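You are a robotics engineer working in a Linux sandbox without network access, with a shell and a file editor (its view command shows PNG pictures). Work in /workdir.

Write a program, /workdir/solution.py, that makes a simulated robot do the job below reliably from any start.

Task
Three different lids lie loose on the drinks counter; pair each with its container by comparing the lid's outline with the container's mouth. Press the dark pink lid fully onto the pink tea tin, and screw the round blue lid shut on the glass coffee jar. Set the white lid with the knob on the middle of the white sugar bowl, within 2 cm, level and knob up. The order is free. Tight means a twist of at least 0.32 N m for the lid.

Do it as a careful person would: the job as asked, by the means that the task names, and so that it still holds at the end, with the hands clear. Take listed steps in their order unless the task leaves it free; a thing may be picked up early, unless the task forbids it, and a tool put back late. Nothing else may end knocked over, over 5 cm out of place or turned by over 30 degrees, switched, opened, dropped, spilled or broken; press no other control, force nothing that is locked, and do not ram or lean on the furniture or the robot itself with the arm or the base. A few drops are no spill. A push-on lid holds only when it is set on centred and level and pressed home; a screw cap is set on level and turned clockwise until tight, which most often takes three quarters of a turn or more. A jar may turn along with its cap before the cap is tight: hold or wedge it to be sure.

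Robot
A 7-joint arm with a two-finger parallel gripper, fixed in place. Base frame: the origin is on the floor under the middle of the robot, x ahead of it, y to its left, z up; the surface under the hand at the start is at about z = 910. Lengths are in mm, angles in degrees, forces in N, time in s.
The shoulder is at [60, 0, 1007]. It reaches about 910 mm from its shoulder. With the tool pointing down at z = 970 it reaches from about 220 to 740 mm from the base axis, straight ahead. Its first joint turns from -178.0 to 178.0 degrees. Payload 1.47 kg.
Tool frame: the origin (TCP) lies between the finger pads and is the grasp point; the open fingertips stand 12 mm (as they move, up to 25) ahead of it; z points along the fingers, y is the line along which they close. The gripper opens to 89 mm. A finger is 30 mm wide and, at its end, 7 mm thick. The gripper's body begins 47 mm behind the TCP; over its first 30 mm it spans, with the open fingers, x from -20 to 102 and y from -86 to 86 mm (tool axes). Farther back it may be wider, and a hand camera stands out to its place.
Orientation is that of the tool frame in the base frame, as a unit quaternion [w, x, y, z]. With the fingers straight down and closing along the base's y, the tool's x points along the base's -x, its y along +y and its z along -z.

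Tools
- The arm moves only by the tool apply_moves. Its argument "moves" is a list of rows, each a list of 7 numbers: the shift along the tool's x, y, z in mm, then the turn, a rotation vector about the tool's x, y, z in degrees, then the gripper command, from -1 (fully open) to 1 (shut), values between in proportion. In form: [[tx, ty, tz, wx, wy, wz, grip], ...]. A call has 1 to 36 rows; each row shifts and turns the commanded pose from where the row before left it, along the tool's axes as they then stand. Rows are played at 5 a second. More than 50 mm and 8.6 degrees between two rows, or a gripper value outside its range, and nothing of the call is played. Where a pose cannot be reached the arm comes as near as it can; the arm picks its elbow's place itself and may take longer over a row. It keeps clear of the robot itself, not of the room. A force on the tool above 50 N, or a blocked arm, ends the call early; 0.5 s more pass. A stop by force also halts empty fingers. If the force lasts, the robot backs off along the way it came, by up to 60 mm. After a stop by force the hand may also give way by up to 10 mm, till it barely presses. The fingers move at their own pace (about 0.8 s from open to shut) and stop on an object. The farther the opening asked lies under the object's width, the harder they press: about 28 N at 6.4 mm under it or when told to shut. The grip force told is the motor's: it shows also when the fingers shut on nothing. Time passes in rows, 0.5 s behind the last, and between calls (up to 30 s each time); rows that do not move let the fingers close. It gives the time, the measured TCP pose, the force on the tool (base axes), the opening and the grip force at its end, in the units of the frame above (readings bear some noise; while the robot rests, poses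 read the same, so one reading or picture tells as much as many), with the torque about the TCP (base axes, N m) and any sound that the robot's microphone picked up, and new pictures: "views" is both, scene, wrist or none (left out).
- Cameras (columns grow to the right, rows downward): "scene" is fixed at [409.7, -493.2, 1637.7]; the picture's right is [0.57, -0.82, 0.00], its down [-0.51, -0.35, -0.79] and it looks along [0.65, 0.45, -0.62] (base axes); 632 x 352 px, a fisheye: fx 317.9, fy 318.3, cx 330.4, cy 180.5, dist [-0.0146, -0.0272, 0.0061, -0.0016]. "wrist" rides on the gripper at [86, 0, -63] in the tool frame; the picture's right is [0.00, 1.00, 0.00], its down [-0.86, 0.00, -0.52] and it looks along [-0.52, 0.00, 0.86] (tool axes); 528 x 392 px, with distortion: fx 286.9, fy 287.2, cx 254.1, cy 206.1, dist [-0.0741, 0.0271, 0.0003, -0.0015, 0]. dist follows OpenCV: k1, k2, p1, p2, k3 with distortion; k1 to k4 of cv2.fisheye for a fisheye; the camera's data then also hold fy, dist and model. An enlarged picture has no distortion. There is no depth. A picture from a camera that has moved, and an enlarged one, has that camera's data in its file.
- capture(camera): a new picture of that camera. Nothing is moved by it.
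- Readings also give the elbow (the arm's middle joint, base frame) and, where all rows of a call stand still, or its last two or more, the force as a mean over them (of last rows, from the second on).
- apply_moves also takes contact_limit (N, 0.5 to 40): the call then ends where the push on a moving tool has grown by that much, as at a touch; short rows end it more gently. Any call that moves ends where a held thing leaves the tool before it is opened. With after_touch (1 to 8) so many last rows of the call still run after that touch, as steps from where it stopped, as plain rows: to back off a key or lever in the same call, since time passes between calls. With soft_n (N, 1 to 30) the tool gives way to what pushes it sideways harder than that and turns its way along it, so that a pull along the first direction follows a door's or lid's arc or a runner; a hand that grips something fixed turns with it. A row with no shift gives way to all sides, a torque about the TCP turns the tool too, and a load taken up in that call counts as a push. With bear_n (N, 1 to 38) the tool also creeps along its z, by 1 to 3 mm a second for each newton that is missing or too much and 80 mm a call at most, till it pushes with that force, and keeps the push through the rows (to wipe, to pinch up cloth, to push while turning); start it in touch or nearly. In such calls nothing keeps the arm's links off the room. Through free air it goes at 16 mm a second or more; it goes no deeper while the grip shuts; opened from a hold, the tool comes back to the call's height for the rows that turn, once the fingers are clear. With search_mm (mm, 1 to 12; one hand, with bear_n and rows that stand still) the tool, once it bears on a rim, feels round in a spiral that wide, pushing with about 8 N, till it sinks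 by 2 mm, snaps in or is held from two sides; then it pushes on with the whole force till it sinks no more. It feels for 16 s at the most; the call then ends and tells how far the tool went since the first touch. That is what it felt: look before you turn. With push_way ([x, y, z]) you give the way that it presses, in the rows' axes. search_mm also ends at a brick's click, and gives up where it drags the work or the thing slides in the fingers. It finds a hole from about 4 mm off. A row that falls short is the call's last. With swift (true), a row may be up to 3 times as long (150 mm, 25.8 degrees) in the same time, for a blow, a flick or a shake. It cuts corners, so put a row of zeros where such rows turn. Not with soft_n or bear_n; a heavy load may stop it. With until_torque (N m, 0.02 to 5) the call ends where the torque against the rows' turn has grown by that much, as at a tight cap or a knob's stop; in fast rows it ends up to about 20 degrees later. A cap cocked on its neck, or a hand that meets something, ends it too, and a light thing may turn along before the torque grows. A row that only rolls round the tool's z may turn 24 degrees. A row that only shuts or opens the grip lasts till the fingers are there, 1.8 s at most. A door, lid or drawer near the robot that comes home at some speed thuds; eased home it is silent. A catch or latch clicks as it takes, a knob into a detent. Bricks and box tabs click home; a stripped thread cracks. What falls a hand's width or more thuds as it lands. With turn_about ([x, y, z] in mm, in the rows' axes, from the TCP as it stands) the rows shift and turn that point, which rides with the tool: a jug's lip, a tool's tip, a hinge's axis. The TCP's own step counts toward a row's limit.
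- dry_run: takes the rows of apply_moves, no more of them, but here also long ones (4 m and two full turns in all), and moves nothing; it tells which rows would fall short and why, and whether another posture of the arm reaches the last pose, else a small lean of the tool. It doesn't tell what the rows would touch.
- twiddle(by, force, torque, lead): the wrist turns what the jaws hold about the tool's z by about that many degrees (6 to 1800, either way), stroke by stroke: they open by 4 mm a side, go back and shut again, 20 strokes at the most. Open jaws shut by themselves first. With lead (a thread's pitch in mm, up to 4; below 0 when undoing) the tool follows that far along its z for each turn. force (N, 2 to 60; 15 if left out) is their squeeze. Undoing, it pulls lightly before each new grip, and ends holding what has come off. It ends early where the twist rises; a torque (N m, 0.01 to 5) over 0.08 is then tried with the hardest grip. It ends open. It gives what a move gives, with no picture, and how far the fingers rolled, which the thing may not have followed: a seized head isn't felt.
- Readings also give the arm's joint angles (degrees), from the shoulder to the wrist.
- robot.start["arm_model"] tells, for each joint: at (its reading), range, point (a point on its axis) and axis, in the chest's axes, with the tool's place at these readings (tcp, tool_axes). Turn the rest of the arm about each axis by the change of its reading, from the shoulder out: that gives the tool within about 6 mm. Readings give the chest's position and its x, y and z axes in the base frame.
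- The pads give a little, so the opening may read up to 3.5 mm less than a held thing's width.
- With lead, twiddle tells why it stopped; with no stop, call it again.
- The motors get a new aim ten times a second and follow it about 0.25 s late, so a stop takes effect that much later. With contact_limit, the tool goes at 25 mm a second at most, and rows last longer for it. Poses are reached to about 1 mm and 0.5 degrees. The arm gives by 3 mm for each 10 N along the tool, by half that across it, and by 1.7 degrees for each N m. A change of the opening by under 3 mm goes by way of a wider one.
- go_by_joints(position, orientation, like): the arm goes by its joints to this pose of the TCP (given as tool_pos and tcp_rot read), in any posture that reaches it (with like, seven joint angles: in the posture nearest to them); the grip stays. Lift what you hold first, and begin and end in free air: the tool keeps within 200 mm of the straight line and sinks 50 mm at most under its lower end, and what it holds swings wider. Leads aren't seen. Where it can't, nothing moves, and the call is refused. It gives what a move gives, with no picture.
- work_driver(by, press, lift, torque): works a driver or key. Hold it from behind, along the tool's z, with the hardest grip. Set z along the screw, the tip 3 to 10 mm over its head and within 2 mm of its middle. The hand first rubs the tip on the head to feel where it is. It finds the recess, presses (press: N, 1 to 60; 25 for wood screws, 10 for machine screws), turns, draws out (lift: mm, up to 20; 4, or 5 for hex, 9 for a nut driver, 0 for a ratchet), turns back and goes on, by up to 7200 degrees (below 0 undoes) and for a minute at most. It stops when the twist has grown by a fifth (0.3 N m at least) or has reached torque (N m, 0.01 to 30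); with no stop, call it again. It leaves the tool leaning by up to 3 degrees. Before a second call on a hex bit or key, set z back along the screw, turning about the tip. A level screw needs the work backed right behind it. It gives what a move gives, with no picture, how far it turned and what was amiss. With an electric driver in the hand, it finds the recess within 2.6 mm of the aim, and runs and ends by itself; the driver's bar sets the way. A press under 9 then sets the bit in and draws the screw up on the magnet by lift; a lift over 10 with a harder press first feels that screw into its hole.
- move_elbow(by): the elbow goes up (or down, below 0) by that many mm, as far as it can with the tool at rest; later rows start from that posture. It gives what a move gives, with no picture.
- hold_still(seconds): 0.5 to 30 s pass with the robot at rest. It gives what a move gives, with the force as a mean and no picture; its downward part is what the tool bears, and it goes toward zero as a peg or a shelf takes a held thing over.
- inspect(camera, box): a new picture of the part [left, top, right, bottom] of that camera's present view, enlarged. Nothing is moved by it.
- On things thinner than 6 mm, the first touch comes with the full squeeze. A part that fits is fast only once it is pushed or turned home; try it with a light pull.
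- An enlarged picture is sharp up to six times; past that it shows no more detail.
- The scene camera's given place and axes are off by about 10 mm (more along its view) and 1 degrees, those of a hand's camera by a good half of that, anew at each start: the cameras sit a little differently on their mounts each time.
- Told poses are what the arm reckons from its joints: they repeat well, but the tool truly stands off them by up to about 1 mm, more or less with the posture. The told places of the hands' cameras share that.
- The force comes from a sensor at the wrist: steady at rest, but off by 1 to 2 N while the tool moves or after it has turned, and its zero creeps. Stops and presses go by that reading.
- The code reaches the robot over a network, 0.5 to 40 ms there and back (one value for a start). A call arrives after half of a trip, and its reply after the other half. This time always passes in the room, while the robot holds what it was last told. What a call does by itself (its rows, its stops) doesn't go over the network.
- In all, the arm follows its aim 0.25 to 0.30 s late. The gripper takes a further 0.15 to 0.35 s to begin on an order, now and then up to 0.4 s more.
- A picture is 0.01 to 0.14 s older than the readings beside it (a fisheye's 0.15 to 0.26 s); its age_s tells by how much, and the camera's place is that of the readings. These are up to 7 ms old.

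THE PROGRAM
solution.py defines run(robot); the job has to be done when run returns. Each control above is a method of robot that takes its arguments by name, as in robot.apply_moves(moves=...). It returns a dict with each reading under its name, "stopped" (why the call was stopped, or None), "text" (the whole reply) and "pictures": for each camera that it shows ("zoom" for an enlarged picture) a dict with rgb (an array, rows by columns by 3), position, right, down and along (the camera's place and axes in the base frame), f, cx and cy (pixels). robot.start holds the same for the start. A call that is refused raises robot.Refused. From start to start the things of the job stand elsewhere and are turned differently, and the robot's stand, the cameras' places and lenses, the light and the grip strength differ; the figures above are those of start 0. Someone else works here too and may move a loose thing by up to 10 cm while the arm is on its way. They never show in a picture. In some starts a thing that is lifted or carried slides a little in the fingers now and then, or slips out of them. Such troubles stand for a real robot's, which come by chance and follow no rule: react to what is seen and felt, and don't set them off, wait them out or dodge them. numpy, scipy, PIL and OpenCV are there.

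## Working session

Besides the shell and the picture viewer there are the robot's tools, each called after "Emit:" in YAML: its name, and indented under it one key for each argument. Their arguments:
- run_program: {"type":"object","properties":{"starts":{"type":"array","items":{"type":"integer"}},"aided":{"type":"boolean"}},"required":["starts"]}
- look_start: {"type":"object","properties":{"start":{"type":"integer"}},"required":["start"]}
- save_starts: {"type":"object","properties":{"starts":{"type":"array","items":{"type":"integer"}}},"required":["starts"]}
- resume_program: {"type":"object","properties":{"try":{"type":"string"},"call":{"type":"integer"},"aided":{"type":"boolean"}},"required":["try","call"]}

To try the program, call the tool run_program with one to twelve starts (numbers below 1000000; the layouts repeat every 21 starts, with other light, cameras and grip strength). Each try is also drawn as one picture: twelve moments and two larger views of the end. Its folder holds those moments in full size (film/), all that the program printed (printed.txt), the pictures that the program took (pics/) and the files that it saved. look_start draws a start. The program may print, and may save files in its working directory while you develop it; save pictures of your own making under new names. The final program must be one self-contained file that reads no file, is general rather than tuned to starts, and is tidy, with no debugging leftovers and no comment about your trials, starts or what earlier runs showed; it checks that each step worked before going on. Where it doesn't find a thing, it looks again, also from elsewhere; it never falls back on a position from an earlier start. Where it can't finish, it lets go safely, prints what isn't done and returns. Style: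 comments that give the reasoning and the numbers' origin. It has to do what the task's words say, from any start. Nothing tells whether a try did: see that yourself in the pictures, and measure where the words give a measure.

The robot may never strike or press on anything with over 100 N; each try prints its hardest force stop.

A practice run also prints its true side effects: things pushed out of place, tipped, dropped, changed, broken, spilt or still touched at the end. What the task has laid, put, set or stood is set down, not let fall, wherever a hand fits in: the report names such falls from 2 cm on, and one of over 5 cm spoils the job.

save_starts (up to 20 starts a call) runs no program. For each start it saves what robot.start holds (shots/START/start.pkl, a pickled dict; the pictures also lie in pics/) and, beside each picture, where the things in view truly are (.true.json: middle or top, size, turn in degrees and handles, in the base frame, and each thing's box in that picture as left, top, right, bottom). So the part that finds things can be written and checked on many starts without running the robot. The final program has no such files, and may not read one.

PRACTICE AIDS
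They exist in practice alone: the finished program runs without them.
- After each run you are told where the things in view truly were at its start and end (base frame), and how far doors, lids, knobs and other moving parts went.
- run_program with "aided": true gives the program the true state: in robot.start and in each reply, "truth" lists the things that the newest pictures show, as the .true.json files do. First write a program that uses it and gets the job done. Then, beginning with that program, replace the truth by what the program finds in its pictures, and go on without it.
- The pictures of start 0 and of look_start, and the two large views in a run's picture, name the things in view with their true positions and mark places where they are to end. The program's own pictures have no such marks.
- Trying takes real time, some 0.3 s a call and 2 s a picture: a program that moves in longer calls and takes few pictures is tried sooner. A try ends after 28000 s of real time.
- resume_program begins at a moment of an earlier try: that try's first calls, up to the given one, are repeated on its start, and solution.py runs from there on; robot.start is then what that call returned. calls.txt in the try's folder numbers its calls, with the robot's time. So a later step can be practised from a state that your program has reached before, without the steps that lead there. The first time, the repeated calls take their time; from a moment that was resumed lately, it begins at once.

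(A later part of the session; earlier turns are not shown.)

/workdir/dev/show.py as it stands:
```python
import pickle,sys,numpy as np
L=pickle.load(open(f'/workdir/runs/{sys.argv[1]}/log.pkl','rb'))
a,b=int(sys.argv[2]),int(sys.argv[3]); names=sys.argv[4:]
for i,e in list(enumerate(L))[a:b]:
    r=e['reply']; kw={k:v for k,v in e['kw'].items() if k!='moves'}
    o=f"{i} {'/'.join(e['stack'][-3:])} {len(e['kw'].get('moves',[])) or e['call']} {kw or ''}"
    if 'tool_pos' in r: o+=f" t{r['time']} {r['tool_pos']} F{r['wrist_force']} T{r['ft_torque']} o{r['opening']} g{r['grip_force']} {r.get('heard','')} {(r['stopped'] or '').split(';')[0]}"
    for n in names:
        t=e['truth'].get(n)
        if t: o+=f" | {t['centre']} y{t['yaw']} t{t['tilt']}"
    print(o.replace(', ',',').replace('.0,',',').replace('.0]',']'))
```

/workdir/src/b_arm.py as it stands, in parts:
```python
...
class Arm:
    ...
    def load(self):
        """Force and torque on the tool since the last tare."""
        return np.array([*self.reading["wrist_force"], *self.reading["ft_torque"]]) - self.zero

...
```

Emit:
run_program:
  starts: [2,4,5,6,7,8,9,10,11]
  aided: true

```text
start 2: the program ran to its end; ended at 251 s after 169 calls; force stops 0; side effects: none; picture: runs/020_start2/film.png
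truly, at the start (base frame, mm): tea tin middle [523.0, 351.0, 966.0], turned -130.0 degrees; sugar bowl lid middle [180.0, 449.0, 928.0], turned -179.0 degrees; sugar bowl middle [325.0, 394.0, 942.0], turned 34.0 degrees; coffee jar middle [523.0, 614.0, 991.0], turned 11.0 degrees; kitchen scale tare button middle [523.0, 21.0, 929.0], slid to -0.0 (shut 0.0, open 2.0); kitchen scale middle [544.0, 120.0, 919.0], turned -45.0 degrees; lid middle [312.0, 199.0, 919.0], turned 135.0 degrees; lid middle [185.0, 269.0, 923.0], turned 135.0 degrees
truly, at the end (base frame, mm): tea tin middle [524.0, 351.0, 966.0], turned -130.0 degrees; sugar bowl lid middle [330.0, 316.0, 986.0], turned 155.0 degrees; sugar bowl middle [330.0, 317.0, 942.0], turned 32.0 degrees; coffee jar middle [404.0, 465.0, 991.0], turned -21.0 degrees; lid middle [404.0, 465.0, 1066.0], turned 146.0 degrees; lid middle [524.0, 351.0, 1017.0], turned -130.0 degrees; water jug middle [283.0, 623.0, 1015.0], turned -65.0 degrees; kitchen scale middle [544.0, 120.0, 919.0], turned -45.0 degrees; paper cup middle [1.0, 538.0, 965.0], turned -25.0 degrees
truly, parts that move: kitchen scale tare button slides from 0 (shut) to 2 (open) mm: -0 at the start, -0 to -0 on the way, -0 at the end; spray bottle trigger turns from 0 (shut) to 20 (open) degrees: -0 at the start, -0 to -0 on the way, -0 at the end
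n(r)
         ~~~~^^^
  File "solution.py", line 704, in run
    scene.survey(job.travel)
    ~~~~~~~~~~~~^^^^^^^^^^^^
  File "solution.py", line 384, in survey
    travel(P(s.mid,380,1150,0)); a.move(P(s.mid,330,1330,50))
    ~~~~~~^^^^^^^^^^^^^^^^^^^^^
  File "solution.py", line 450, in travel
    self.arm.move(*self.space().route(self.arm.pose, goal), step=30.0 if self.held else 45.0)
    ~~~~~~~~~~~~~^^^^^^^^^^^^^^^^^^^^^^^^^^^^^^^^^^^^^^^^^^^^^^^^^^^^^^^^^^^^^^^^^^^^^^^^^^^^
  File "solution.py", line 161, in move
    raise Setback(reply["stopped"] or "a pose was out of reach")
<run_path>.Setback: stopped in row 2: the arm was blocked; the commanded pose is now the measured one

cpu 7

start 4: the program ran to its end; ended at 138 s after 94 calls; force stops 0; side effects: none; picture: runs/020_start4/film.png
truly, at the start (base frame, mm): tea tin middle [488.0, 498.0, 966.0], turned -32.0 degrees; sugar bowl lid middle [132.0, 580.0, 928.0], turned 140.0 degrees; sugar bowl middle [29.0, 671.0, 942.0], turned 137.0 degrees; coffee jar middle [242.0, 658.0, 991.0], turned -144.0 degrees; lid middle [170.0, 396.0, 919.0], turned 135.0 degrees; kitchen scale middle [332.0, 332.0, 919.0], turned -45.0 degrees; kitchen scale tare button middle [310.0, 233.0, 929.0], slid to -0.0 (shut 0.0, open 2.0); lid middle [42.0, 467.0, 923.0], turned 135.0 degrees
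truly, at the end (base frame, mm): tea tin middle [449.0, 509.0, 966.0], turned -32.0 degrees; sugar bowl lid middle [29.0, 672.0, 986.0], turned 150.0 degrees; sugar bowl middle [29.0, 671.0, 942.0], turned 137.0 degrees; coffee jar middle [230.0, 643.0, 991.0], turned -150.0 degrees; lid middle [42.0, 467.0, 923.0], turned 135.0 degrees; lid middle [170.0, 396.0, 919.0], turned 135.0 degrees
truly, parts that move: kitchen scale tare button slides from 0 (shut) to 2 (open) mm: -0 at the start, -0 to -0 on the way, -0 at the end
line 744, in run
    try: _run(r)
         ~~~~^^^
  File "solution.py", line 704, in run
    scene.survey(job.travel)
    ~~~~~~~~~~~~^^^^^^^^^^^^
  File "solution.py", line 385, in survey
    for b in (-20,20,0): arc(s.mid+b); snap('resurvey')
                         ~~~^^^^^^^^^
  File "solution.py", line 366, in arc
    def arc(b): a.move(*[P(x,330,1330,50) for x in np.linspace(a.pose[3],b,1+int(abs(b-a.pose[3])/6+1))[1:]])
                ~~~~~~^^^^^^^^^^^^^^^^^^^^^^^^^^^^^^^^^^^^^^^^^^^^^^^^^^^^^^^^^^^^^^^^^^^^^^^^^^^^^^^^^^^^^^^
  File "solution.py", line 161, in move
    raise Setback(reply["stopped"] or "a pose was out of reach")
<run_path>.Setback: a pose was out of reach

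cpu 4

start 5: the program ran to its end; ended at 329 s after 216 calls; force stops 0; side effects: none; picture: runs/020_start5/film.png
truly, at the start (base frame, mm): tea tin middle [810.0, 116.0, 966.0], turned -76.0 degrees; sugar bowl lid middle [293.0, 175.0, 928.0], turned -176.0 degrees; sugar bowl middle [382.0, 274.0, 942.0], turned -125.0 degrees; coffee jar middle [575.0, 303.0, 991.0], turned 35.0 degrees; paper cup middle [168.0, 352.0, 965.0], turned -25.0 degrees; water jug middle [451.0, 437.0, 1015.0], turned -65.0 degrees; lid middle [352.0, 83.0, 923.0], turned 135.0 degrees; lid middle [479.0, 13.0, 919.0], turned 135.0 degrees
truly, at the end (base frame, mm): tea tin middle [810.0, 115.0, 966.0], turned -77.0 degrees; sugar bowl lid middle [382.0, 275.0, 986.0], turned 98.0 degrees; sugar bowl middle [382.0, 274.0, 942.0], turned -125.0 degrees; coffee jar middle [575.0, 305.0, 991.0], turned 29.0 degrees; lid middle [575.0, 305.0, 1064.0], turned -53.0 degrees; water jug middle [451.0, 437.0, 1015.0], turned -65.0 degrees; paper cup middle [168.0, 352.0, 965.0], turned -25.0 degrees; lid middle [810.0, 115.0, 1017.0], turned 104.0 degrees; kitchen scale middle [721.0, -57.0, 919.0], turned -45.0 degrees
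truly, parts that move: kitchen scale tare button slides from 0 (shut) to 2 (open) mm: -0 at the start, -0 to -0 on the way, -0 at the end
in hand sugar bowl lid [-0.2  0.1 12.3] 1
white top 1003.8 1003.6 17.0 
in hand pink [-0.5  0.3  0.5] 0
pink top 1027.3 1026.9 
pink pressed 1027.6 1025.7 snap
in hand blue [-0.6  0.4 -2.9] 0
blue top 1080.0 False
blue touch 1078.5 7 6 5 6 5 6 6 4 6 2 [ 1.  2. 29.]
blue touch 1077.1 21 28 33 41 37 [ 2.  1. 44.]
cpu 6

start 6: the program ran to its end; ended at 10 s after 5 calls; force stops 0; side effects: none; picture: runs/020_start6/film.png
truly, at the start (base frame, mm): tea tin middle [483.0, 431.0, 966.0], turned -4.0 degrees; sugar bowl lid middle [144.0, 506.0, 928.0], turned -27.0 degrees; sugar bowl middle [210.0, 397.0, 942.0], turned -13.0 degrees; coffee jar middle [523.0, 551.0, 991.0], turned -140.0 degrees; paper cup middle [-1.0, 536.0, 965.0], turned -25.0 degrees; lid middle [182.0, 267.0, 923.0], turned 135.0 degrees; water jug middle [282.0, 622.0, 1015.0], turned -65.0 degrees; lid middle [310.0, 197.0, 919.0], turned 135.0 degrees
truly, at the end (base frame, mm): tea tin middle [483.0, 431.0, 966.0], turned -4.0 degrees; sugar bowl lid middle [144.0, 506.0, 928.0], turned -27.0 degrees; sugar bowl middle [210.0, 397.0, 942.0], turned -13.0 degrees; coffee jar middle [523.0, 551.0, 991.0], turned -140.0 degrees; paper cup middle [-1.0, 536.0, 965.0], turned -25.0 degrees; lid middle [182.0, 267.0, 923.0], turned 135.0 degrees
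 last):
  File "solution.py", line 744, in run
    try: _run(r)
         ~~~~^^^
  File "solution.py", line 704, in run
    scene.survey(job.travel)
    ~~~~~~~~~~~~^^^^^^^^^^^^
  File "solution.py", line 377, in survey
    for b in bs: arc(b); snap('survey')
                 ~~~^^^
  File "solution.py", line 366, in arc
    def arc(b): a.move(*[P(x,330,1330,50) for x in np.linspace(a.pose[3],b,1+int(abs(b-a.pose[3])/6+1))[1:]])
                ~~~~~~^^^^^^^^^^^^^^^^^^^^^^^^^^^^^^^^^^^^^^^^^^^^^^^^^^^^^^^^^^^^^^^^^^^^^^^^^^^^^^^^^^^^^^^
  File "solution.py", line 161, in move
    raise Setback(reply["stopped"] or "a pose was out of reach")
<run_path>.Setback: a pose was out of reach

cpu 1

start 7: the program ran to its end; ended at 290 s after 191 calls; force stops 0; side effects: none; picture: runs/020_start7/film.png
truly, at the start (base frame, mm): tea tin middle [582.0, 268.0, 966.0], turned -28.0 degrees; sugar bowl lid middle [269.0, 213.0, 928.0], turned 91.0 degrees; sugar bowl middle [395.0, 291.0, 942.0], turned 141.0 degrees; coffee jar middle [726.0, 295.0, 991.0], turned -93.0 degrees; lid middle [418.0, 91.0, 923.0], turned 135.0 degrees; lid middle [545.0, 21.0, 919.0], turned 135.0 degrees; paper cup middle [234.0, 360.0, 965.0], turned -25.0 degrees; water jug middle [516.0, 445.0, 1015.0], turned -65.0 degrees; kitchen scale middle [721.0, -57.0, 919.0], turned -45.0 degrees
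truly, at the end (base frame, mm): tea tin middle [584.0, 267.0, 966.0], turned -28.0 degrees; sugar bowl lid middle [394.0, 292.0, 986.0], turned 71.0 degrees; sugar bowl middle [395.0, 291.0, 942.0], turned 141.0 degrees; coffee jar middle [725.0, 294.0, 991.0], turned -117.0 degrees; lid middle [585.0, 267.0, 1018.0], turned 153.0 degrees; paper cup middle [234.0, 360.0, 965.0], turned -25.0 degrees; water jug middle [516.0, 445.0, 1015.0], turned -65.0 degrees; lid middle [725.0, 294.0, 1064.0], turned -88.0 degrees
truly, parts that move: left drinks counter cupboard door turns from 0 (shut) to 94 (open) degrees: 0 at the start, 0 to 0 on the way, 0 at the end; kitchen scale tare button slides from 0 (shut) to 2 (open) mm: -0 at the start, -0 to -0 on the way, -0 at the end; right drinks counter cupboard door turns from 0 (shut) to 94 (open) degrees: 0 at the start, 0 to 0 on the way, 0 at the end
in hand sugar bowl lid [-0.3  0.5 13. ] 0
white top 1003.4 1003.3 17.0 
in hand pink [-0.4 -0.3  0. ] 0
pink top 1027.6 1027.1 
pink pressed 1027.8 1026.8 snap
in hand blue [-0.1 -0.2 -2.3] 0
blue top 1079.2 False
blue touch 1078.5 7 7 6 6 6 6 5 3 6 5 [ 1.  1. 29.]
blue touch 1077.3 6 20 22 39 37 39 26 40 42 [ 2.  2. 44.]
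cpu 6

start 8: the program ran to its end; ended at 278 s after 190 calls; force stops 0; side effects: none; picture: runs/020_start8/film.png
truly, at the start (base frame, mm): tea tin middle [445.0, 250.0, 966.0], turned 49.0 degrees; sugar bowl lid middle [124.0, 433.0, 928.0], turned 156.0 degrees; sugar bowl middle [371.0, 441.0, 942.0], turned 34.0 degrees; coffee jar middle [551.0, 439.0, 991.0], turned 164.0 degrees; lid middle [320.0, 207.0, 919.0], turned 135.0 degrees; kitchen scale tare button middle [523.0, 21.0, 929.0], slid to -0.0 (shut 0.0, open 2.0); lid middle [193.0, 278.0, 923.0], turned 135.0 degrees; kitchen scale middle [544.0, 120.0, 919.0], turned -45.0 degrees
truly, at the end (base frame, mm): tea tin middle [447.0, 251.0, 966.0], turned 49.0 degrees; sugar bowl lid middle [370.0, 441.0, 986.0], turned 129.0 degrees; sugar bowl middle [371.0, 441.0, 942.0], turned 34.0 degrees; coffee jar middle [550.0, 440.0, 991.0], turned 155.0 degrees; lid middle [447.0, 251.0, 1018.0], turned -131.0 degrees; lid middle [550.0, 440.0, 1064.0], turned -96.0 degrees; water jug middle [292.0, 632.0, 1015.0], turned -65.0 degrees; kitchen scale middle [544.0, 120.0, 919.0], turned -45.0 degrees; paper cup middle [9.0, 547.0, 965.0], turned -25.0 degrees
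truly, parts that move: kitchen scale tare button slides from 0 (shut) to 2 (open) mm: -0 at the start, -0 to -0 on the way, -0 at the end
in hand sugar bowl lid [-0.7 -0.8 11.6] 0
white top 1004.4 1004.3 14.0 
in hand pink [ 0.8 -1.5 -0. ] 0
pink top 1027.6 1027.3 
pink pressed 1028.5 1027.7 snap
in hand blue [ 0.8 -1.  -2.1] 0
blue top 1079.3 False
blue touch 1079.5 7 3 6 7 7 7 5 6 7 6 [ 2.  2. 30.]
blue touch 1078.2 19 17 32 37 39 34 47 [ 2.  2. 45.]
cpu 6

start 9: the program ran to its end; ended at 345 s after 216 calls; force stops 0; side effects: none; picture: runs/020_start9/film.png
truly, at the start (base frame, mm): tea tin middle [687.0, 374.0, 966.0], turned 136.0 degrees; sugar bowl lid middle [289.0, 508.0, 928.0], turned -15.0 degrees; sugar bowl middle [430.0, 385.0, 942.0], turned -58.0 degrees; coffee jar middle [638.0, 540.0, 991.0], turned -162.0 degrees; lid middle [321.0, 264.0, 923.0], turned 135.0 degrees; lid middle [448.0, 194.0, 919.0], turned 135.0 degrees
truly, at the end (base frame, mm): tea tin middle [686.0, 375.0, 966.0], turned 136.0 degrees; sugar bowl lid middle [430.0, 385.0, 986.0], turned -79.0 degrees; sugar bowl middle [430.0, 385.0, 942.0], turned -58.0 degrees; coffee jar middle [638.0, 541.0, 991.0], turned 179.0 degrees; lid middle [686.0, 376.0, 1018.0], turned -134.0 degrees; paper cup middle [137.0, 533.0, 965.0], turned -25.0 degrees; water jug middle [420.0, 618.0, 1015.0], turned -65.0 degrees; kitchen scale middle [615.0, 49.0, 919.0], turned -45.0 degrees; lid middle [638.0, 541.0, 1064.0], turned -78.0 degrees
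truly, parts that move: kitchen scale tare button slides from 0 (shut) to 2 (open) mm: -0 at the start, -0 to -0 on the way, -0 at the end
in hand sugar bowl lid [ 0.5 -0.3 11.5] 0
white top 1004.0 1003.9 15.0 
in hand pink [ 0.6 -0.3 -1. ] 0
pink top 1027.7 1027.3 
pink pressed 1027.7 1027.0 snap
in hand blue [-0.1 -0.3 -2.9] 0
blue top 1099.1 False
blue touch 1078.8 10 9 9 0 8 10 8 10 9 10 [ 3.  2. 29.]
blue touch 1077.4 7 6 31 35 33 38 38 38 41 [ 2.  2. 44.]
cpu 6

start 10: the program ran to its end; ended at 10 s after 5 calls; force stops 0; side effects: none; picture: runs/020_start10/film.png
truly, at the start (base frame, mm): tea tin middle [597.0, 175.0, 966.0], turned -42.0 degrees; sugar bowl lid middle [282.0, 319.0, 928.0], turned -176.0 degrees; sugar bowl middle [505.0, 304.0, 942.0], turned 23.0 degrees; coffee jar middle [677.0, 298.0, 991.0], turned -52.0 degrees; paper cup middle [206.0, 458.0, 965.0], turned -25.0 degrees; lid middle [390.0, 190.0, 923.0], turned 135.0 degrees
truly, at the end (base frame, mm): tea tin middle [597.0, 175.0, 966.0], turned -42.0 degrees; sugar bowl lid middle [282.0, 319.0, 928.0], turned -176.0 degrees; sugar bowl middle [505.0, 304.0, 942.0], turned 23.0 degrees; coffee jar middle [677.0, 298.0, 991.0], turned -52.0 degrees; paper cup middle [206.0, 458.0, 965.0], turned -25.0 degrees
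 last):
  File "solution.py", line 744, in run
    try: _run(r)
         ~~~~^^^
  File "solution.py", line 704, in run
    scene.survey(job.travel)
    ~~~~~~~~~~~~^^^^^^^^^^^^
  File "solution.py", line 377, in survey
    for b in bs: arc(b); snap('survey')
                 ~~~^^^
  File "solution.py", line 366, in arc
    def arc(b): a.move(*[P(x,330,1330,50) for x in np.linspace(a.pose[3],b,1+int(abs(b-a.pose[3])/6+1))[1:]])
                ~~~~~~^^^^^^^^^^^^^^^^^^^^^^^^^^^^^^^^^^^^^^^^^^^^^^^^^^^^^^^^^^^^^^^^^^^^^^^^^^^^^^^^^^^^^^^
  File "solution.py", line 161, in move
    raise Setback(reply["stopped"] or "a pose was out of reach")
<run_path>.Setback: a pose was out of reach

cpu 1

start 11: the program ran to its end; ended at 350 s after 218 calls; force stops 0; side effects: none; picture: runs/020_start11/film.png
truly, at the start (base frame, mm): tea tin middle [386.0, -598.0, 966.0], turned 3.0 degrees; sugar bowl lid middle [334.0, -159.0, 928.0], turned 69.0 degrees; sugar bowl middle [320.0, -440.0, 942.0], turned -162.0 degrees; coffee jar middle [598.0, -605.0, 991.0], turned 153.0 degrees; lid middle [197.0, -369.0, 919.0], turned 45.0 degrees; kitchen scale tare button middle [21.0, -523.0, 929.0], slid to -0.0 (shut 0.0, open 2.0); kitchen scale middle [120.0, -544.0, 919.0], turned -135.0 degrees; lid middle [267.0, -242.0, 923.0], turned 45.0 degrees
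truly, at the end (base frame, mm): tea tin middle [386.0, -601.0, 966.0], turned 3.0 degrees; sugar bowl lid middle [321.0, -441.0, 986.0], turned -5.0 degrees; sugar bowl middle [320.0, -440.0, 942.0], turned -162.0 degrees; coffee jar middle [594.0, -606.0, 991.0], turned 143.0 degrees; lid middle [386.0, -601.0, 1017.0], turned -177.0 degrees; kitchen scale middle [120.0, -544.0, 919.0], turned -135.0 degrees; water jug middle [620.0, -341.0, 1015.0], turned -155.0 degrees; paper cup middle [536.0, -58.0, 965.0], turned -115.0 degrees; lid middle [594.0, -606.0, 1064.0], turned -156.0 degrees
truly, parts that move: kitchen scale tare button slides from 0 (shut) to 2 (open) mm: -0 at the start, -0 to -0 on the way, -0 at the end
in hand sugar bowl lid [-0.2  0.3 11.5] 0
white top 1004.0 1004.0 14.0 
in hand pink [0.4 0.4 6.7] 0
pink top 1040.7 1027.2 
pink pressed 1028.4 1026.1 snap
in hand blue [ 1.1  0.4 -1.8] 1
blue top 1079.4 False
blue touch 1079.2 7 7 5 5 4 6 5 5 5 4 [ 1.  2. 29.]
blue touch 1077.7 16 19 21 34 40 38 [ 1.  3. 44.]
cpu 6
```

Emit:
run_program:
  starts: [12,13,14,15,16,17,39,19,20]
  aided: true

```text
start 12: the program ran to its end; ended at 350 s after 224 calls; force stops 0; side effects: sugar bowl lid was dropped, not set down; sugar bowl lid was not pressed home; picture: runs/021_start12/film.png
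truly, at the start (base frame, mm): tea tin middle [549.0, -248.0, 966.0], turned -17.0 degrees; sugar bowl lid middle [645.0, 93.0, 928.0], turned -39.0 degrees; sugar bowl middle [698.0, -15.0, 942.0], turned -112.0 degrees; coffee jar middle [688.0, -395.0, 991.0], turned 137.0 degrees; kitchen scale tare button middle [233.0, -310.0, 929.0], slid to -0.0 (shut 0.0, open 2.0); kitchen scale middle [332.0, -332.0, 919.0], turned -135.0 degrees
truly, at the end (base frame, mm): tea tin middle [549.0, -248.0, 966.0], turned -17.0 degrees; sugar bowl lid middle [593.0, 123.0, 930.0], turned 84.0 degrees; sugar bowl middle [698.0, -15.0, 942.0], turned -112.0 degrees; coffee jar middle [689.0, -396.0, 991.0], turned 109.0 degrees; lid middle [550.0, -249.0, 1018.0], turned -107.0 degrees; kitchen scale middle [332.0, -332.0, 919.0], turned -135.0 degrees; kitchen scale tare button middle [233.0, -310.0, 929.0], slid to -0.0 (shut 0.0, open 2.0); lid middle [689.0, -396.0, 1064.0], turned 92.0 degrees
truly, parts that move: kitchen scale tare button slides from 0 (shut) to 2 (open) mm: -0 at the start, -0 to -0 on the way, -0 at the end
SETBACK 36 sugar bowl: stopped in row 2: the held thing left the tool; the commanded pose is 
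in hand pink [ 0.4  1.1 -1.4] 0
pink top 1027.9 1027.5 
pink pressed 1027.3 1026.3 snap
in hand blue [ 0.2  0.8 -1.9] 0
blue top 1078.8 False
blue touch 1078.0 8 8 9 9 6 8 8 8 8 8 [ 3.  1. 29.]
blue touch 1076.9 11 26 30 24 35 38 35 25 38 41 [ 2.  2. 45.]
SETBACK 193 sugar bowl: stopped in row 7: the held thing left the tool; the commanded pose is 
SETBACK 214 sugar bowl: stopped in row 9: the held thing left the tool; the commanded pose is 
cpu 9

start 13: the program ran to its end; ended at 402 s after 259 calls; force stops 0; side effects: none; picture: runs/021_start13/film.png
truly, at the start (base frame, mm): tea tin middle [646.0, 308.0, 966.0], turned 86.0 degrees; sugar bowl lid middle [182.0, 404.0, 928.0], turned -138.0 degrees; sugar bowl middle [469.0, 421.0, 942.0], turned 139.0 degrees; coffee jar middle [620.0, 527.0, 991.0], turned -62.0 degrees; lid middle [441.0, 186.0, 919.0], turned 135.0 degrees; lid middle [313.0, 257.0, 923.0], turned 135.0 degrees
truly, at the end (base frame, mm): tea tin middle [645.0, 310.0, 966.0], turned 86.0 degrees; sugar bowl lid middle [470.0, 422.0, 986.0], turned -151.0 degrees; sugar bowl middle [469.0, 421.0, 942.0], turned 139.0 degrees; coffee jar middle [621.0, 525.0, 991.0], turned -68.0 degrees; lid middle [645.0, 310.0, 1017.0], turned 176.0 degrees; water jug middle [412.0, 610.0, 1015.0], turned -65.0 degrees; lid middle [621.0, 525.0, 1064.0], turned -88.0 degrees; kitchen scale middle [615.0, 49.0, 919.0], turned -45.0 degrees
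truly, parts that move: kitchen scale tare button slides from 0 (shut) to 2 (open) mm: -0 at the start, -0 to -0 on the way, -0 at the end
SETBACK 36 sugar bowl: stopped in row 8: the held thing left the tool; the commanded pose is 
in hand pink [0.3 0.1 5.4] 0
pink top 1040.6 1040.3 
searched 1040.400452615445 None
pink pressed 1028.2 1026.0 snap
in hand blue [-0.1 -0.3 -3.9] 0
blue top 1080.3 False
blue touch 1078.7 7 7 7 6 7 7 5 7 6 5 [ 2.  2. 28.]
blue touch 1077.5 24 30 34 35 44 [ 2.  1. 45.]
SETBACK 218 sugar bowl: stopped in row 11: the held thing left the tool; the commanded pose is
in hand sugar bowl lid [-0.4 -0.1 12.5] 0
white top 1004.0 1003.9 13.0 
cpu 9

start 14: the program ran to its end; ended at 341 s after 215 calls; force stops 0; side effects: none; picture: runs/021_start14/film.png
truly, at the start (base frame, mm): tea tin middle [634.0, 286.0, 966.0], turned 28.0 degrees; sugar bowl lid middle [221.0, 499.0, 928.0], turned 33.0 degrees; sugar bowl middle [327.0, 398.0, 942.0], turned -94.0 degrees; coffee jar middle [567.0, 382.0, 991.0], turned 7.0 degrees; paper cup middle [57.0, 537.0, 965.0], turned -25.0 degrees; lid middle [241.0, 268.0, 923.0], turned 135.0 degrees; water jug middle [340.0, 622.0, 1015.0], turned -65.0 degrees
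truly, at the end (base frame, mm): tea tin middle [636.0, 286.0, 966.0], turned 28.0 degrees; sugar bowl lid middle [327.0, 398.0, 986.0], turned -14.0 degrees; sugar bowl middle [327.0, 398.0, 942.0], turned -94.0 degrees; coffee jar middle [566.0, 379.0, 991.0], turned -7.0 degrees; lid middle [566.0, 379.0, 1064.0], turned -50.0 degrees; lid middle [636.0, 286.0, 1017.0], turned 118.0 degrees; kitchen scale middle [544.0, 120.0, 919.0], turned -45.0 degrees; water jug middle [340.0, 622.0, 1015.0], turned -65.0 degrees; kitchen scale tare button middle [523.0, 21.0, 929.0], slid to -0.0 (shut 0.0, open 2.0); paper cup middle [57.0, 537.0, 965.0], turned -25.0 degrees
truly, parts that move: kitchen scale tare button slides from 0 (shut) to 2 (open) mm: -0 at the start, -0 to -0 on the way, -0 at the end; spray bottle trigger turns from 0 (shut) to 20 (open) degrees: -0 at the start, -0 to -0 on the way, -0 at the end
in hand sugar bowl lid [ 0.   0.8 11.5] 0
white top 1003.8 1003.8 16.0 
in hand pink [0.5 0.8 0.3] 0
pink top 1027.6 1027.2 
pink pressed 1028.1 1026.1 snap
in hand blue [ 0.1  0.2 -3.4] 1
blue top 1080.3 False
blue touch 1078.9 5 5 3 5 5 4 6 5 4 5 [ 2.  1. 28.]
blue touch 1077.9 13 26 29 41 37 [ 2.  2. 44.]
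cpu 8

start 15: the program ran to its end; ended at 422 s after 273 calls; force stops 0; side effects: none; picture: runs/021_start15/film.png
truly, at the start (base frame, mm): tea tin middle [588.0, -351.0, 966.0], turned 58.0 degrees; sugar bowl lid middle [634.0, 92.0, 928.0], turned 52.0 degrees; sugar bowl middle [720.0, -246.0, 942.0], turned 117.0 degrees; coffee jar middle [712.0, -444.0, 991.0], turned -103.0 degrees; kitchen scale tare button middle [233.0, -310.0, 929.0], slid to -0.0 (shut 0.0, open 2.0); kitchen scale middle [332.0, -332.0, 919.0], turned -135.0 degrees; lid middle [470.0, -159.0, 919.0], turned 45.0 degrees
truly, at the end (base frame, mm): tea tin middle [591.0, -350.0, 966.0], turned 58.0 degrees; sugar bowl lid middle [721.0, -246.0, 986.0], turned 22.0 degrees; sugar bowl middle [720.0, -246.0, 942.0], turned 117.0 degrees; coffee jar middle [711.0, -445.0, 991.0], turned -157.0 degrees; lid middle [591.0, -350.0, 1017.0], turned -32.0 degrees; kitchen scale middle [332.0, -332.0, 919.0], turned -135.0 degrees; kitchen scale tare button middle [233.0, -310.0, 929.0], slid to -0.0 (shut 0.0, open 2.0); lid middle [711.0, -445.0, 1064.0], turned 83.0 degrees
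truly, parts that move: kitchen scale tare button slides from 0 (shut) to 2 (open) mm: -0 at the start, -0 to -0 on the way, -0 at the end
in hand sugar bowl lid [-1.3  0.3 14.9] 0
white top 1004.5 1004.2 11.0 
in hand pink [-0.2  0.2 -0.2] 1
pink top 1027.7 1027.2 
pink pressed 1028.2 1026.3 snap
SETBACK 147 coffee jar: stopped in row 9: the held thing left the tool; the commanded pose is 
in hand blue [ -0.9  -0.3 -15.4] 0
blue top 1077.3 True
blue touch 1080.2 7 6 7 8 6 5 5 5 4 4 [ 2.  2. 29.]
blue touch 1078.9 5 6 4 6 6 6 4 -4 2 4 [ 1.  3. 30.]
blue touch 1078.0 7 23 22 32 33 42 28 33 33 31 [ 2.  4. 45.]
blue touch 1077.4 23 40 43 [ 1.  2. 44.]
cpu 8

start 16: the program ran to its end; ended at 344 s after 230 calls; force stops 0; side effects: none; picture: runs/021_start16/film.png
truly, at the start (base frame, mm): tea tin middle [658.0, 308.0, 966.0], turned 43.0 degrees; sugar bowl lid middle [161.0, 479.0, 928.0], turned 134.0 degrees; sugar bowl middle [269.0, 332.0, 942.0], turned 20.0 degrees; coffee jar middle [477.0, 542.0, 991.0], turned -86.0 degrees; lid middle [176.0, 261.0, 923.0], turned 135.0 degrees; lid middle [303.0, 190.0, 919.0], turned 135.0 degrees; paper cup middle [-8.0, 530.0, 965.0], turned -25.0 degrees
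truly, at the end (base frame, mm): tea tin middle [660.0, 310.0, 966.0], turned 43.0 degrees; sugar bowl lid middle [188.0, 368.0, 986.0], turned 113.0 degrees; sugar bowl middle [188.0, 368.0, 942.0], turned 21.0 degrees; coffee jar middle [475.0, 540.0, 991.0], turned -93.0 degrees; lid middle [475.0, 540.0, 1064.0], turned 66.0 degrees; water jug middle [275.0, 615.0, 1015.0], turned -65.0 degrees; kitchen scale middle [544.0, 120.0, 919.0], turned -45.0 degrees; lid middle [660.0, 310.0, 1017.0], turned 133.0 degrees; paper cup middle [-8.0, 530.0, 965.0], turned -25.0 degrees
truly, parts that move: kitchen scale tare button slides from 0 (shut) to 2 (open) mm: -0 at the start, -0 to -0 on the way, -0 at the end; left drinks counter cupboard door turns from 0 (shut) to 94 (open) degrees: 0 at the start, 0 to 0 on the way, 0 at the end; spray bottle trigger turns from 0 (shut) to 20 (open) degrees: -0 at the start, -0 to -0 on the way, -0 at the end
SETBACK 28 sugar bowl: the sugar bowl has moved
in hand pink [ 0.   0.6 -0.2] 0
pink top 1027.8 1027.4 
pink pressed 1028.0 1026.0 snap
in hand blue [ 1.1 -0.3 -2.7] 0
blue top 1079.5 False
blue touch 1079.0 3 6 6 4 5 4 4 5 5 3 [ 2.  1. 29.]
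blue touch 1077.6 20 21 30 36 37 41 [ 3.  3. 45.]
in hand sugar bowl lid [ 0.1  0.4 12.2] 0
white top 1003.8 1003.9 18.0 
cpu 8

start 17: the program ran to its end; ended at 288 s after 190 calls; force stops 0; side effects: none; picture: runs/021_start17/film.png
truly, at the start (base frame, mm): tea tin middle [573.0, 221.0, 966.0], turned -172.0 degrees; sugar bowl lid middle [160.0, 297.0, 928.0], turned 8.0 degrees; sugar bowl middle [286.0, 392.0, 942.0], turned 76.0 degrees; coffee jar middle [616.0, 520.0, 991.0], turned -70.0 degrees; lid middle [258.0, 202.0, 923.0], turned 135.0 degrees; lid middle [385.0, 131.0, 919.0], turned 135.0 degrees; paper cup middle [74.0, 470.0, 965.0], turned -25.0 degrees
truly, at the end (base frame, mm): tea tin middle [574.0, 222.0, 966.0], turned -172.0 degrees; sugar bowl lid middle [285.0, 392.0, 986.0], turned 41.0 degrees; sugar bowl middle [286.0, 392.0, 942.0], turned 76.0 degrees; coffee jar middle [617.0, 519.0, 991.0], turned -77.0 degrees; lid middle [574.0, 222.0, 1017.0], turned 98.0 degrees; water jug middle [357.0, 555.0, 1015.0], turned -65.0 degrees; paper cup middle [74.0, 470.0, 965.0], turned -25.0 degrees; lid middle [617.0, 519.0, 1064.0], turned -71.0 degrees; kitchen scale middle [615.0, 49.0, 919.0], turned -45.0 degrees
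truly, parts that move: left drinks counter cupboard door turns from 0 (shut) to 94 (open) degrees: 0 at the start, 0 to 0 on the way, 0 at the end; kitchen scale tare button slides from 0 (shut) to 2 (open) mm: -0 at the start, -0 to -0 on the way, -0 at the end
in hand sugar bowl lid [ 0.3 -0.6 12. ] 0
white top 1004.4 1004.0 17.0 
in hand pink [-1.7 -1.1  0. ] 0
pink top 1030.2 1030.0 
pink pressed 1028.6 1026.4 snap
in hand blue [ 1.3 -0.5 -2.6] 0
blue top 1079.7 False
blue touch 1079.1 5 6 5 5 8 5 6 7 5 6 [ 1.  2. 29.]
blue touch 1078.1 20 12 29 40 38 [ 2.  1. 45.]
cpu 6

start 39: the program ran to its end; ended at 355 s after 245 calls; force stops 0; side effects: none; picture: runs/021_start39/film.png
truly, at the start (base frame, mm): tea tin middle [25.0, -707.0, 966.0], turned 171.0 degrees; sugar bowl lid middle [417.0, -335.0, 928.0], turned 175.0 degrees; sugar bowl middle [291.0, -565.0, 942.0], turned -47.0 degrees; coffee jar middle [439.0, -511.0, 991.0], turned -68.0 degrees; kitchen scale tare button middle [-155.0, -384.0, 929.0], slid to -0.0 (shut 0.0, open 2.0); kitchen scale middle [-100.0, -470.0, 919.0], turned 180.0 degrees; lid middle [157.0, -400.0, 919.0], turned 0.0 degrees
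truly, at the end (base frame, mm): tea tin middle [25.0, -706.0, 966.0], turned 171.0 degrees; sugar bowl lid middle [241.0, -618.0, 986.0], turned 145.0 degrees; sugar bowl middle [241.0, -618.0, 942.0], turned -43.0 degrees; coffee jar middle [440.0, -510.0, 991.0], turned -102.0 degrees; lid middle [440.0, -510.0, 1064.0], turned 71.0 degrees; kitchen scale middle [-100.0, -470.0, 919.0], turned 180.0 degrees; lid middle [25.0, -706.0, 1017.0], turned -9.0 degrees; kitchen scale tare button middle [-155.0, -384.0, 929.0], slid to -0.0 (shut 0.0, open 2.0); paper cup middle [617.0, -420.0, 965.0], turned -160.0 degrees
truly, parts that move: kitchen scale tare button slides from 0 (shut) to 2 (open) mm: -0 at the start, -0 to -0 on the way, -0 at the end; left drinks counter cupboard door turns from 0 (shut) to 94 (open) degrees: 0 at the start, 0 to 0 on the way, 0 at the end
SETBACK 28 sugar bowl: the sugar bowl has moved
in hand pink [0.2 0.3 0.1] 0
pink top 1027.4 1027.0 
pink pressed 1028.1 1026.3 snap
in hand blue [-0.1  0.3 -2.6] 0
blue top 1079.7 False
blue touch 1079.1 6 6 5 4 4 6 3 6 4 5 [ 1.  1. 29.]
blue touch 1077.5 17 22 28 33 34 32 36 37 32 [ 3.  4. 46.]
blue touch 1077.4 30 37 39 42 [ 1.  2. 44.]
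in hand sugar bowl lid [-1.2 -0.1 14.9] 0
white top 1004.0 1003.8 11.0 
cpu 7

start 19: the program ran to its end; ended at 301 s after 204 calls; force stops 0; side effects: none; picture: runs/021_start19/film.png
truly, at the start (base frame, mm): tea tin middle [574.0, 249.0, 966.0], turned -116.0 degrees; sugar bowl lid middle [220.0, 370.0, 928.0], turned 16.0 degrees; sugar bowl middle [369.0, 331.0, 942.0], turned -80.0 degrees; coffee jar middle [566.0, 489.0, 991.0], turned -145.0 degrees; lid middle [305.0, 204.0, 923.0], turned 135.0 degrees; lid middle [432.0, 134.0, 919.0], turned 135.0 degrees; paper cup middle [121.0, 473.0, 965.0], turned -25.0 degrees; water jug middle [403.0, 558.0, 1015.0], turned -65.0 degrees
truly, at the end (base frame, mm): tea tin middle [574.0, 249.0, 966.0], turned -116.0 degrees; sugar bowl lid middle [391.0, 264.0, 986.0], turned -27.0 degrees; sugar bowl middle [391.0, 264.0, 942.0], turned -77.0 degrees; coffee jar middle [564.0, 492.0, 991.0], turned -158.0 degrees; lid middle [574.0, 249.0, 1017.0], turned -116.0 degrees; lid middle [564.0, 492.0, 1064.0], turned 138.0 degrees; water jug middle [403.0, 558.0, 1015.0], turned -65.0 degrees; paper cup middle [121.0, 473.0, 965.0], turned -25.0 degrees; kitchen scale middle [615.0, 49.0, 919.0], turned -45.0 degrees; kitchen scale tare button middle [593.0, -50.0, 929.0], slid to -0.0 (shut 0.0, open 2.0)
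truly, parts that move: kitchen scale tare button slides from 0 (shut) to 2 (open) mm: -0 at the start, -0 to -0 on the way, -0 at the end; right drinks counter cupboard door turns from 0 (shut) to 94 (open) degrees: 0 at the start, 0 to 0 on the way, 0 at the end
SETBACK 30 sugar bowl: the sugar bowl has moved
in hand pink [ 1.2  0.3 -0.5] 0
pink top 1027.8 1027.5 
pink pressed 1028.0 1026.1 snap
in hand blue [ 1.3 -0.4 -2.5] 0
blue top 1080.2 False
blue touch 1078.8 7 7 8 9 8 7 8 7 9 9 [ 2.  2. 29.]
blue touch 1077.5 12 24 28 37 42 [ 2.  2. 44.]
in hand sugar bowl lid [-1.  -0.  11.9] 0
white top 1004.2 1003.8 16.0 
cpu 7

start 20: the program ran to its end; ended at 350 s after 227 calls; force stops 0; side effects: none; picture: runs/021_start20/film.png
truly, at the start (base frame, mm): tea tin middle [659.0, 345.0, 966.0], turned 79.0 degrees; sugar bowl lid middle [145.0, 414.0, 928.0], turned 179.0 degrees; sugar bowl middle [472.0, 354.0, 942.0], turned 23.0 degrees; coffee jar middle [617.0, 571.0, 991.0], turned 151.0 degrees; kitchen scale tare button middle [523.0, 21.0, 929.0], slid to -0.0 (shut 0.0, open 2.0); lid middle [375.0, 191.0, 919.0], turned 135.0 degrees; kitchen scale middle [544.0, 120.0, 919.0], turned -45.0 degrees; lid middle [247.0, 262.0, 923.0], turned 135.0 degrees
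truly, at the end (base frame, mm): tea tin middle [660.0, 344.0, 966.0], turned 79.0 degrees; sugar bowl lid middle [495.0, 421.0, 986.0], turned 145.0 degrees; sugar bowl middle [494.0, 421.0, 942.0], turned 22.0 degrees; coffee jar middle [613.0, 570.0, 991.0], turned 135.0 degrees; kitchen scale middle [544.0, 120.0, 919.0], turned -45.0 degrees; lid middle [660.0, 344.0, 1017.0], turned 169.0 degrees; water jug middle [347.0, 615.0, 1015.0], turned -65.0 degrees; kitchen scale tare button middle [523.0, 21.0, 929.0], slid to -0.0 (shut 0.0, open 2.0); paper cup middle [64.0, 530.0, 965.0], turned -25.0 degrees; lid middle [613.0, 570.0, 1064.0], turned -49.0 degrees
truly, parts that move: kitchen scale tare button slides from 0 (shut) to 2 (open) mm: -0 at the start, -0 to -0 on the way, -0 at the end; right drinks counter cupboard door turns from 0 (shut) to 94 (open) degrees: 0 at the start, 0 to 0 on the way, 0 at the end
SETBACK 28 sugar bowl: the sugar bowl has moved
in hand pink [-1.4  0.8 -0.5] 0
pink top 1027.3 1026.8 
pink pressed 1028.9 1026.8 snap
in hand blue [ 1.6 -1.5 -2.3] 1
blue top 1079.3 False
blue touch 1080.0 7 6 5 5 5 5 5 6 6 5 [ 2.  2. 29.]
blue touch 1078.6 11 27 25 35 41 40 [ 4.  5. 45.]
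in hand sugar bowl lid [-0.2 -0.6 11.3] 0
white top 1004.4 1004.4 13.0 
cpu 7
```

```bash
cd /workdir && python3 - <<'E'
import pickle,numpy as np
for s in ('020_start2','020_start4','020_start6','020_start10'):
    L=pickle.load(open(f'runs/{s}/log.pkl','rb'))
    print('=====',s,len(L)); print(''.join(l for l in open(f'runs/{s}/printed.txt') if l.startswith(('SETB','blue'))))
    for i,e in enumerate(L):
        r=e['reply']
        if 'out of reach' in r['text'] or 'blocked' in r['text'] or e['call']=='move_elbow':
            p=[x for x in L[:i] if 'elbow' in x['reply']][-1]['reply']
            print(i,e['stack'][-3:],'from',p['tool_pos'],p['joint angles'],'\n   to',r['tool_pos'],r['joint angles'],r['elbow'],r['wrist_force'],[l[45:200] for l in r['text'].split('\n') if 'reach' in l],r['stopped'])
for s in (2,4,6,10,9,18,0,1):
    print(s,pickle.load(open(f'shots/{s}/start.pkl','rb'))['pictures']['scene']['position'])
E
```

```text
===== 020_start2 170
SETBACK 28 sugar bowl: the sugar bowl has moved
SETBACK 86 coffee jar: the coffee jar touched something on its way
blue top 1098.7 True
SETBACK 165 coffee jar: nothing was felt where a touch was due

167 ['survey', 'travel', 'move'] from [405.4, 461.9, 1137.8] [63.2, 27.9, -17.4, 51.7, 8.2, 101.6, -63.9] 
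   to [392.2, 442.9, 1139.1] [65.3, 20.8, -17.6, 62.3, 6.3, 98.2, -63.5] [137.1, 130.1, 1263.0] [0.1, -0.1, -0.6] [] stopped in row 2: the arm was blocked; the commanded pose is now the measured one
===== 020_start4 95
SETBACK 65 tea tin: the tea tin touched something on its way
SETBACK 85 coffee jar: the coffee jar touched something on its way

92 ['survey', 'arc', 'move'] from [235.3, 279.0, 1330.5] [50.7, -51.6, 2.7, 119.3, 6.0, 62.4, -4.6] 
   to [18.3, 327.8, 1330.2] [71.9, -52.9, 9.1, 118.7, 21.2, 65.3, -16.2] [-11.0, -190.1, 1224.9] [0.8, -1.6, 0.3] ["n: row 7 (row 7: the arm would meet the robot's body; short by 4.0 mm and 1.0 degrees)"] None
===== 020_start6 6

3 ['survey', 'arc', 'move'] from [79.2, 329.3, 1330.1] [80.5, -51.6, 2.3, 119.5, 5.2, 62.2, -4.1] 
   to [30.6, 328.1, 1330.2] [84.9, -51.8, 3.9, 119.4, 8.7, 62.5, -6.7] [38.9, -197.1, 1228.9] [-0.1, 0.0, 0.8] ["n: row 2 (row 2: the arm would meet the robot's body; short by 10.0 mm and 2.0 degrees)"] None
===== 020_start10 6

3 ['survey', 'arc', 'move'] from [131.4, 321.6, 1330.0] [58.2, -52.4, 6.8, 119.1, 16.9, 64.1, -13.2] 
   to [59.9, 329.1, 1329.7] [65.0, -53.0, 8.8, 118.8, 21.6, 65.6, -16.8] [-32.9, -179.9, 1225.0] [-0.1, 0.1, 0.0] ["n: row 3 (row 3: the arm would meet the robot's body; short by 14.0 mm and 2.0 degrees)"] None
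2 [  60.5  503.5 1476.8]
4 [  54.2  508.8 1635.5]
6 [  55.4  487.5 1480.6]
10 [  54.5  485.6 1485.8]
9 [ 390.4 -641.5 1639.1]
18 [ 212.1  487.6 1650.3]
0 [ 409.7 -493.2 1637.7]
1 [  63.7  494.8 1643.6]
```

```bash
cd /workdir && for a in "021_start12 33 38" "021_start12 190 194" "021_start12 211 215" "021_start13 33 37" "021_start13 215 219" "019_start1 35 39"; do python3 dev/show.py $a 'sugar bowl lid' | sed -e 's/F\[.*\] o/o/' | cut -c1-200; echo; done; python3 dev/show.py 021_start15 143 152 'coffee jar' blue | sed -e 's/F\[.*\] o/o/'
```

```text
33 offer/take/grip 2  t50.9 [643.7,93.3,959.7] o19.6 g23.0   | [644,92,928] y-39.0 t0
34 cover_bowl/offer/move 2  t51.8 [643.6,93.4,985] o8.8 g1.9   | [643,92,928] y-37.0 t0
35 offer/travel/move 9  t52.9 [644.1,93.6,995.6] o0.0 g18.4  stopped in row 2: the held thing left the tool | [643,92,928] y-37.0 t0
36 let_go/release/grip 2  t54.8 [643.5,93.6,993.3] o88.7 g0.0   | [643,92,928] y-37.0 t0
37 let_go/release/move 4  t56.2 [637.9,95.6,1025.1] o88.7 g0.1   | [643,92,928] y-37.0 t0

190 offer/take/grip 2  t299.0 [640.8,92.6,960.8] o19.2 g23.2   | [642,91,928] y-37.0 t0
191 cover_bowl/offer/move 2  t300.0 [641,92.9,985.5] o19.2 g23.0   | [642,91,953] y-37.0 t0
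192 offer/travel/move 9  t301.9 [668.3,39.5,1048.1] o0.0 g17.5  stopped in row 7: the held thing left the tool | [639,91,928] y-37.0 t0
193 let_go/release/grip 2  t303.9 [668.1,42,1048.1] o88.7 g0.1   | [639,91,928] y-37.0 t0

211 offer/take/grip 2  t329.5 [637.1,91.5,959.4] o19.2 g23.4   | [639,90,928] y-37.0 t0
212 cover_bowl/offer/move 2  t330.5 [637,92.2,984.6] o19.2 g23.1   | [639,91,953] y-37.0 t0
213 offer/travel/move 9  t333.4 [697.9,-15.2,1046.3] o0.0 g16.6  stopped in row 9: the held thing left the tool | [593,123,930] y84.0 t138
214 let_go/release/grip 2  t335.4 [697.8,-15.2,1046.4] o88.4 g0.1   | [593,123,930] y84.0 t138

33 offer/take/grip 2  t52.0 [181,402.1,960.4] o19.1 g27.6   | [182,405,928] y-138.0 t0
34 cover_bowl/offer/move 2  t53.0 [180.9,402.2,985.3] o19.1 g28.0   | [182,405,953] y-138.0 t0
35 offer/travel/move 14  t55.0 [262.3,407.7,1048.5] o0.0 g22.0  stopped in row 8: the held thing left the tool | [180,405,928] y-135.0 t0
36 let_go/release/grip 2  t57.6 [263.3,405.9,1047.6] o88.4 g0.0   | [180,405,928] y-135.0 t0

215 offer/take/grip 2  t343.0 [178.8,403.4,960.4] o19.1 g28.1   | [180,405,928] y-135.0 t0
216 cover_bowl/offer/move 2  t343.9 [179.2,403.9,985.4] o19.1 g27.8   | [180,405,953] y-135.0 t0
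217 offer/travel/move 14  t346.6 [348.7,411.3,1044.7] o0.0 g20.1  stopped in row 11: the held thing left the tool | [260,408,928] y-138.0 t0
218 let_go/release/grip 2  t348.5 [344.6,413.6,1046.9] o88.8 g0.2   | [260,408,928] y-138.0 t0

35 offer/take/grip 2  t54.6 [304.9,382.9,957.8] o19.2 g27.9   | [305,383,928] y134.0 t0
36 cover_bowl/offer/move 2  t55.5 [304.6,382.5,982.2] o19.2 g27.6   | [304,382,952] y134.0 t0
37 offer/travel/move 9  t57.7 [251.6,311.3,1046.9] o0.0 g19.8  stopped in row 8: the held thing left the tool | [297,388,928] y135.0 t0
38 let_go/release/grip 2  t59.7 [252,312.8,1044.6] o88.8 g0.0   | [297,388,928] y135.0 t0

143 offer/take/move 8 {'contact_limit': 5.0} t222.6 [541.1,-32.1,933.4] o88.9 g0.2   | [316,-514,991] y-103.0 t0 | [541,-32,923] y45.0 t0
144 offer/take/grip 2  t224.7 [540.8,-32.1,933.8] o64.8 g27.6   | [316,-514,991] y-103.0 t0 | [541,-32,923] y45.0 t0
145 close_jar/offer/move 2  t225.7 [539.9,-31.9,959] o64.8 g27.2   | [316,-514,991] y-103.0 t0 | [541,-32,948] y45.0 t0
146 offer/travel/move 25  t228.0 [528.4,-56.9,1115.1] o0.0 g15.2  stopped in row 9: the held thing left the tool | [316,-514,991] y-103.0 t0 | [541,-40,923] y39.0 t0
147 let_go/release/grip 2  t230.0 [528.4,-56,1115.4] o88.9 g0.1   | [316,-514,991] y-103.0 t0 | [541,-40,923] y39.0 t0
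148 let_go/release/move 4  t231.3 [528,-56.1,1147.2] o88.9 g0.1   | [316,-514,991] y-103.0 t0 | [541,-40,923] y39.0 t0
149 survey/travel/move 8  t233.8 [423,-113.3,1150.2] o88.9 g0.0   | [316,-514,991] y-103.0 t0 | [541,-40,923] y39.0 t0
150 run/survey/move 9  t236.1 [375,-99,1330.5] o88.9 g0.0   | [316,-514,991] y-103.0 t0 | [541,-40,923] y39.0 t0
151 survey/arc/move 5  t237.7 [322,-200.8,1329.9] o88.9 g0.1   | [316,-514,991] y-103.0 t0 | [541,-40,923] y39.0 t0
```

```bash
cd /workdir && ls runs/020_start6/film runs/020_start4/film | head -30; python3 -c "
import cv2
a=cv2.imread('runs/020_start6/film.png'); print(a.shape)
ims=[cv2.imread(f'runs/{s}/film.png') for s in ('020_start6','020_start4','014_start9')]
import numpy as np
h=a.shape[0]
cv2.imwrite('dev/m.png',cv2.resize(np.vstack([i[int(h*0.58):] for i in ims]),None,fx=.8,fy=.8,interpolation=cv2.INTER_AREA))"
```

```text
runs/020_start4/film:
00_0s.png
01_13s.png
02_27s.png
03_41s.png
04_52s.png
05_63s.png
06_74s.png
07_86s.png
08_98s.png
09_111s.png
10_125s.png
11_138s.png

runs/020_start6/film:
00_0s.png
01_0s.png
02_0s.png
03_6s.png
04_6s.png
05_6s.png
06_6s.png
07_6s.png
08_6s.png
09_10s.png
10_10s.png
11_10s.png
(1000, 1280, 3)
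```

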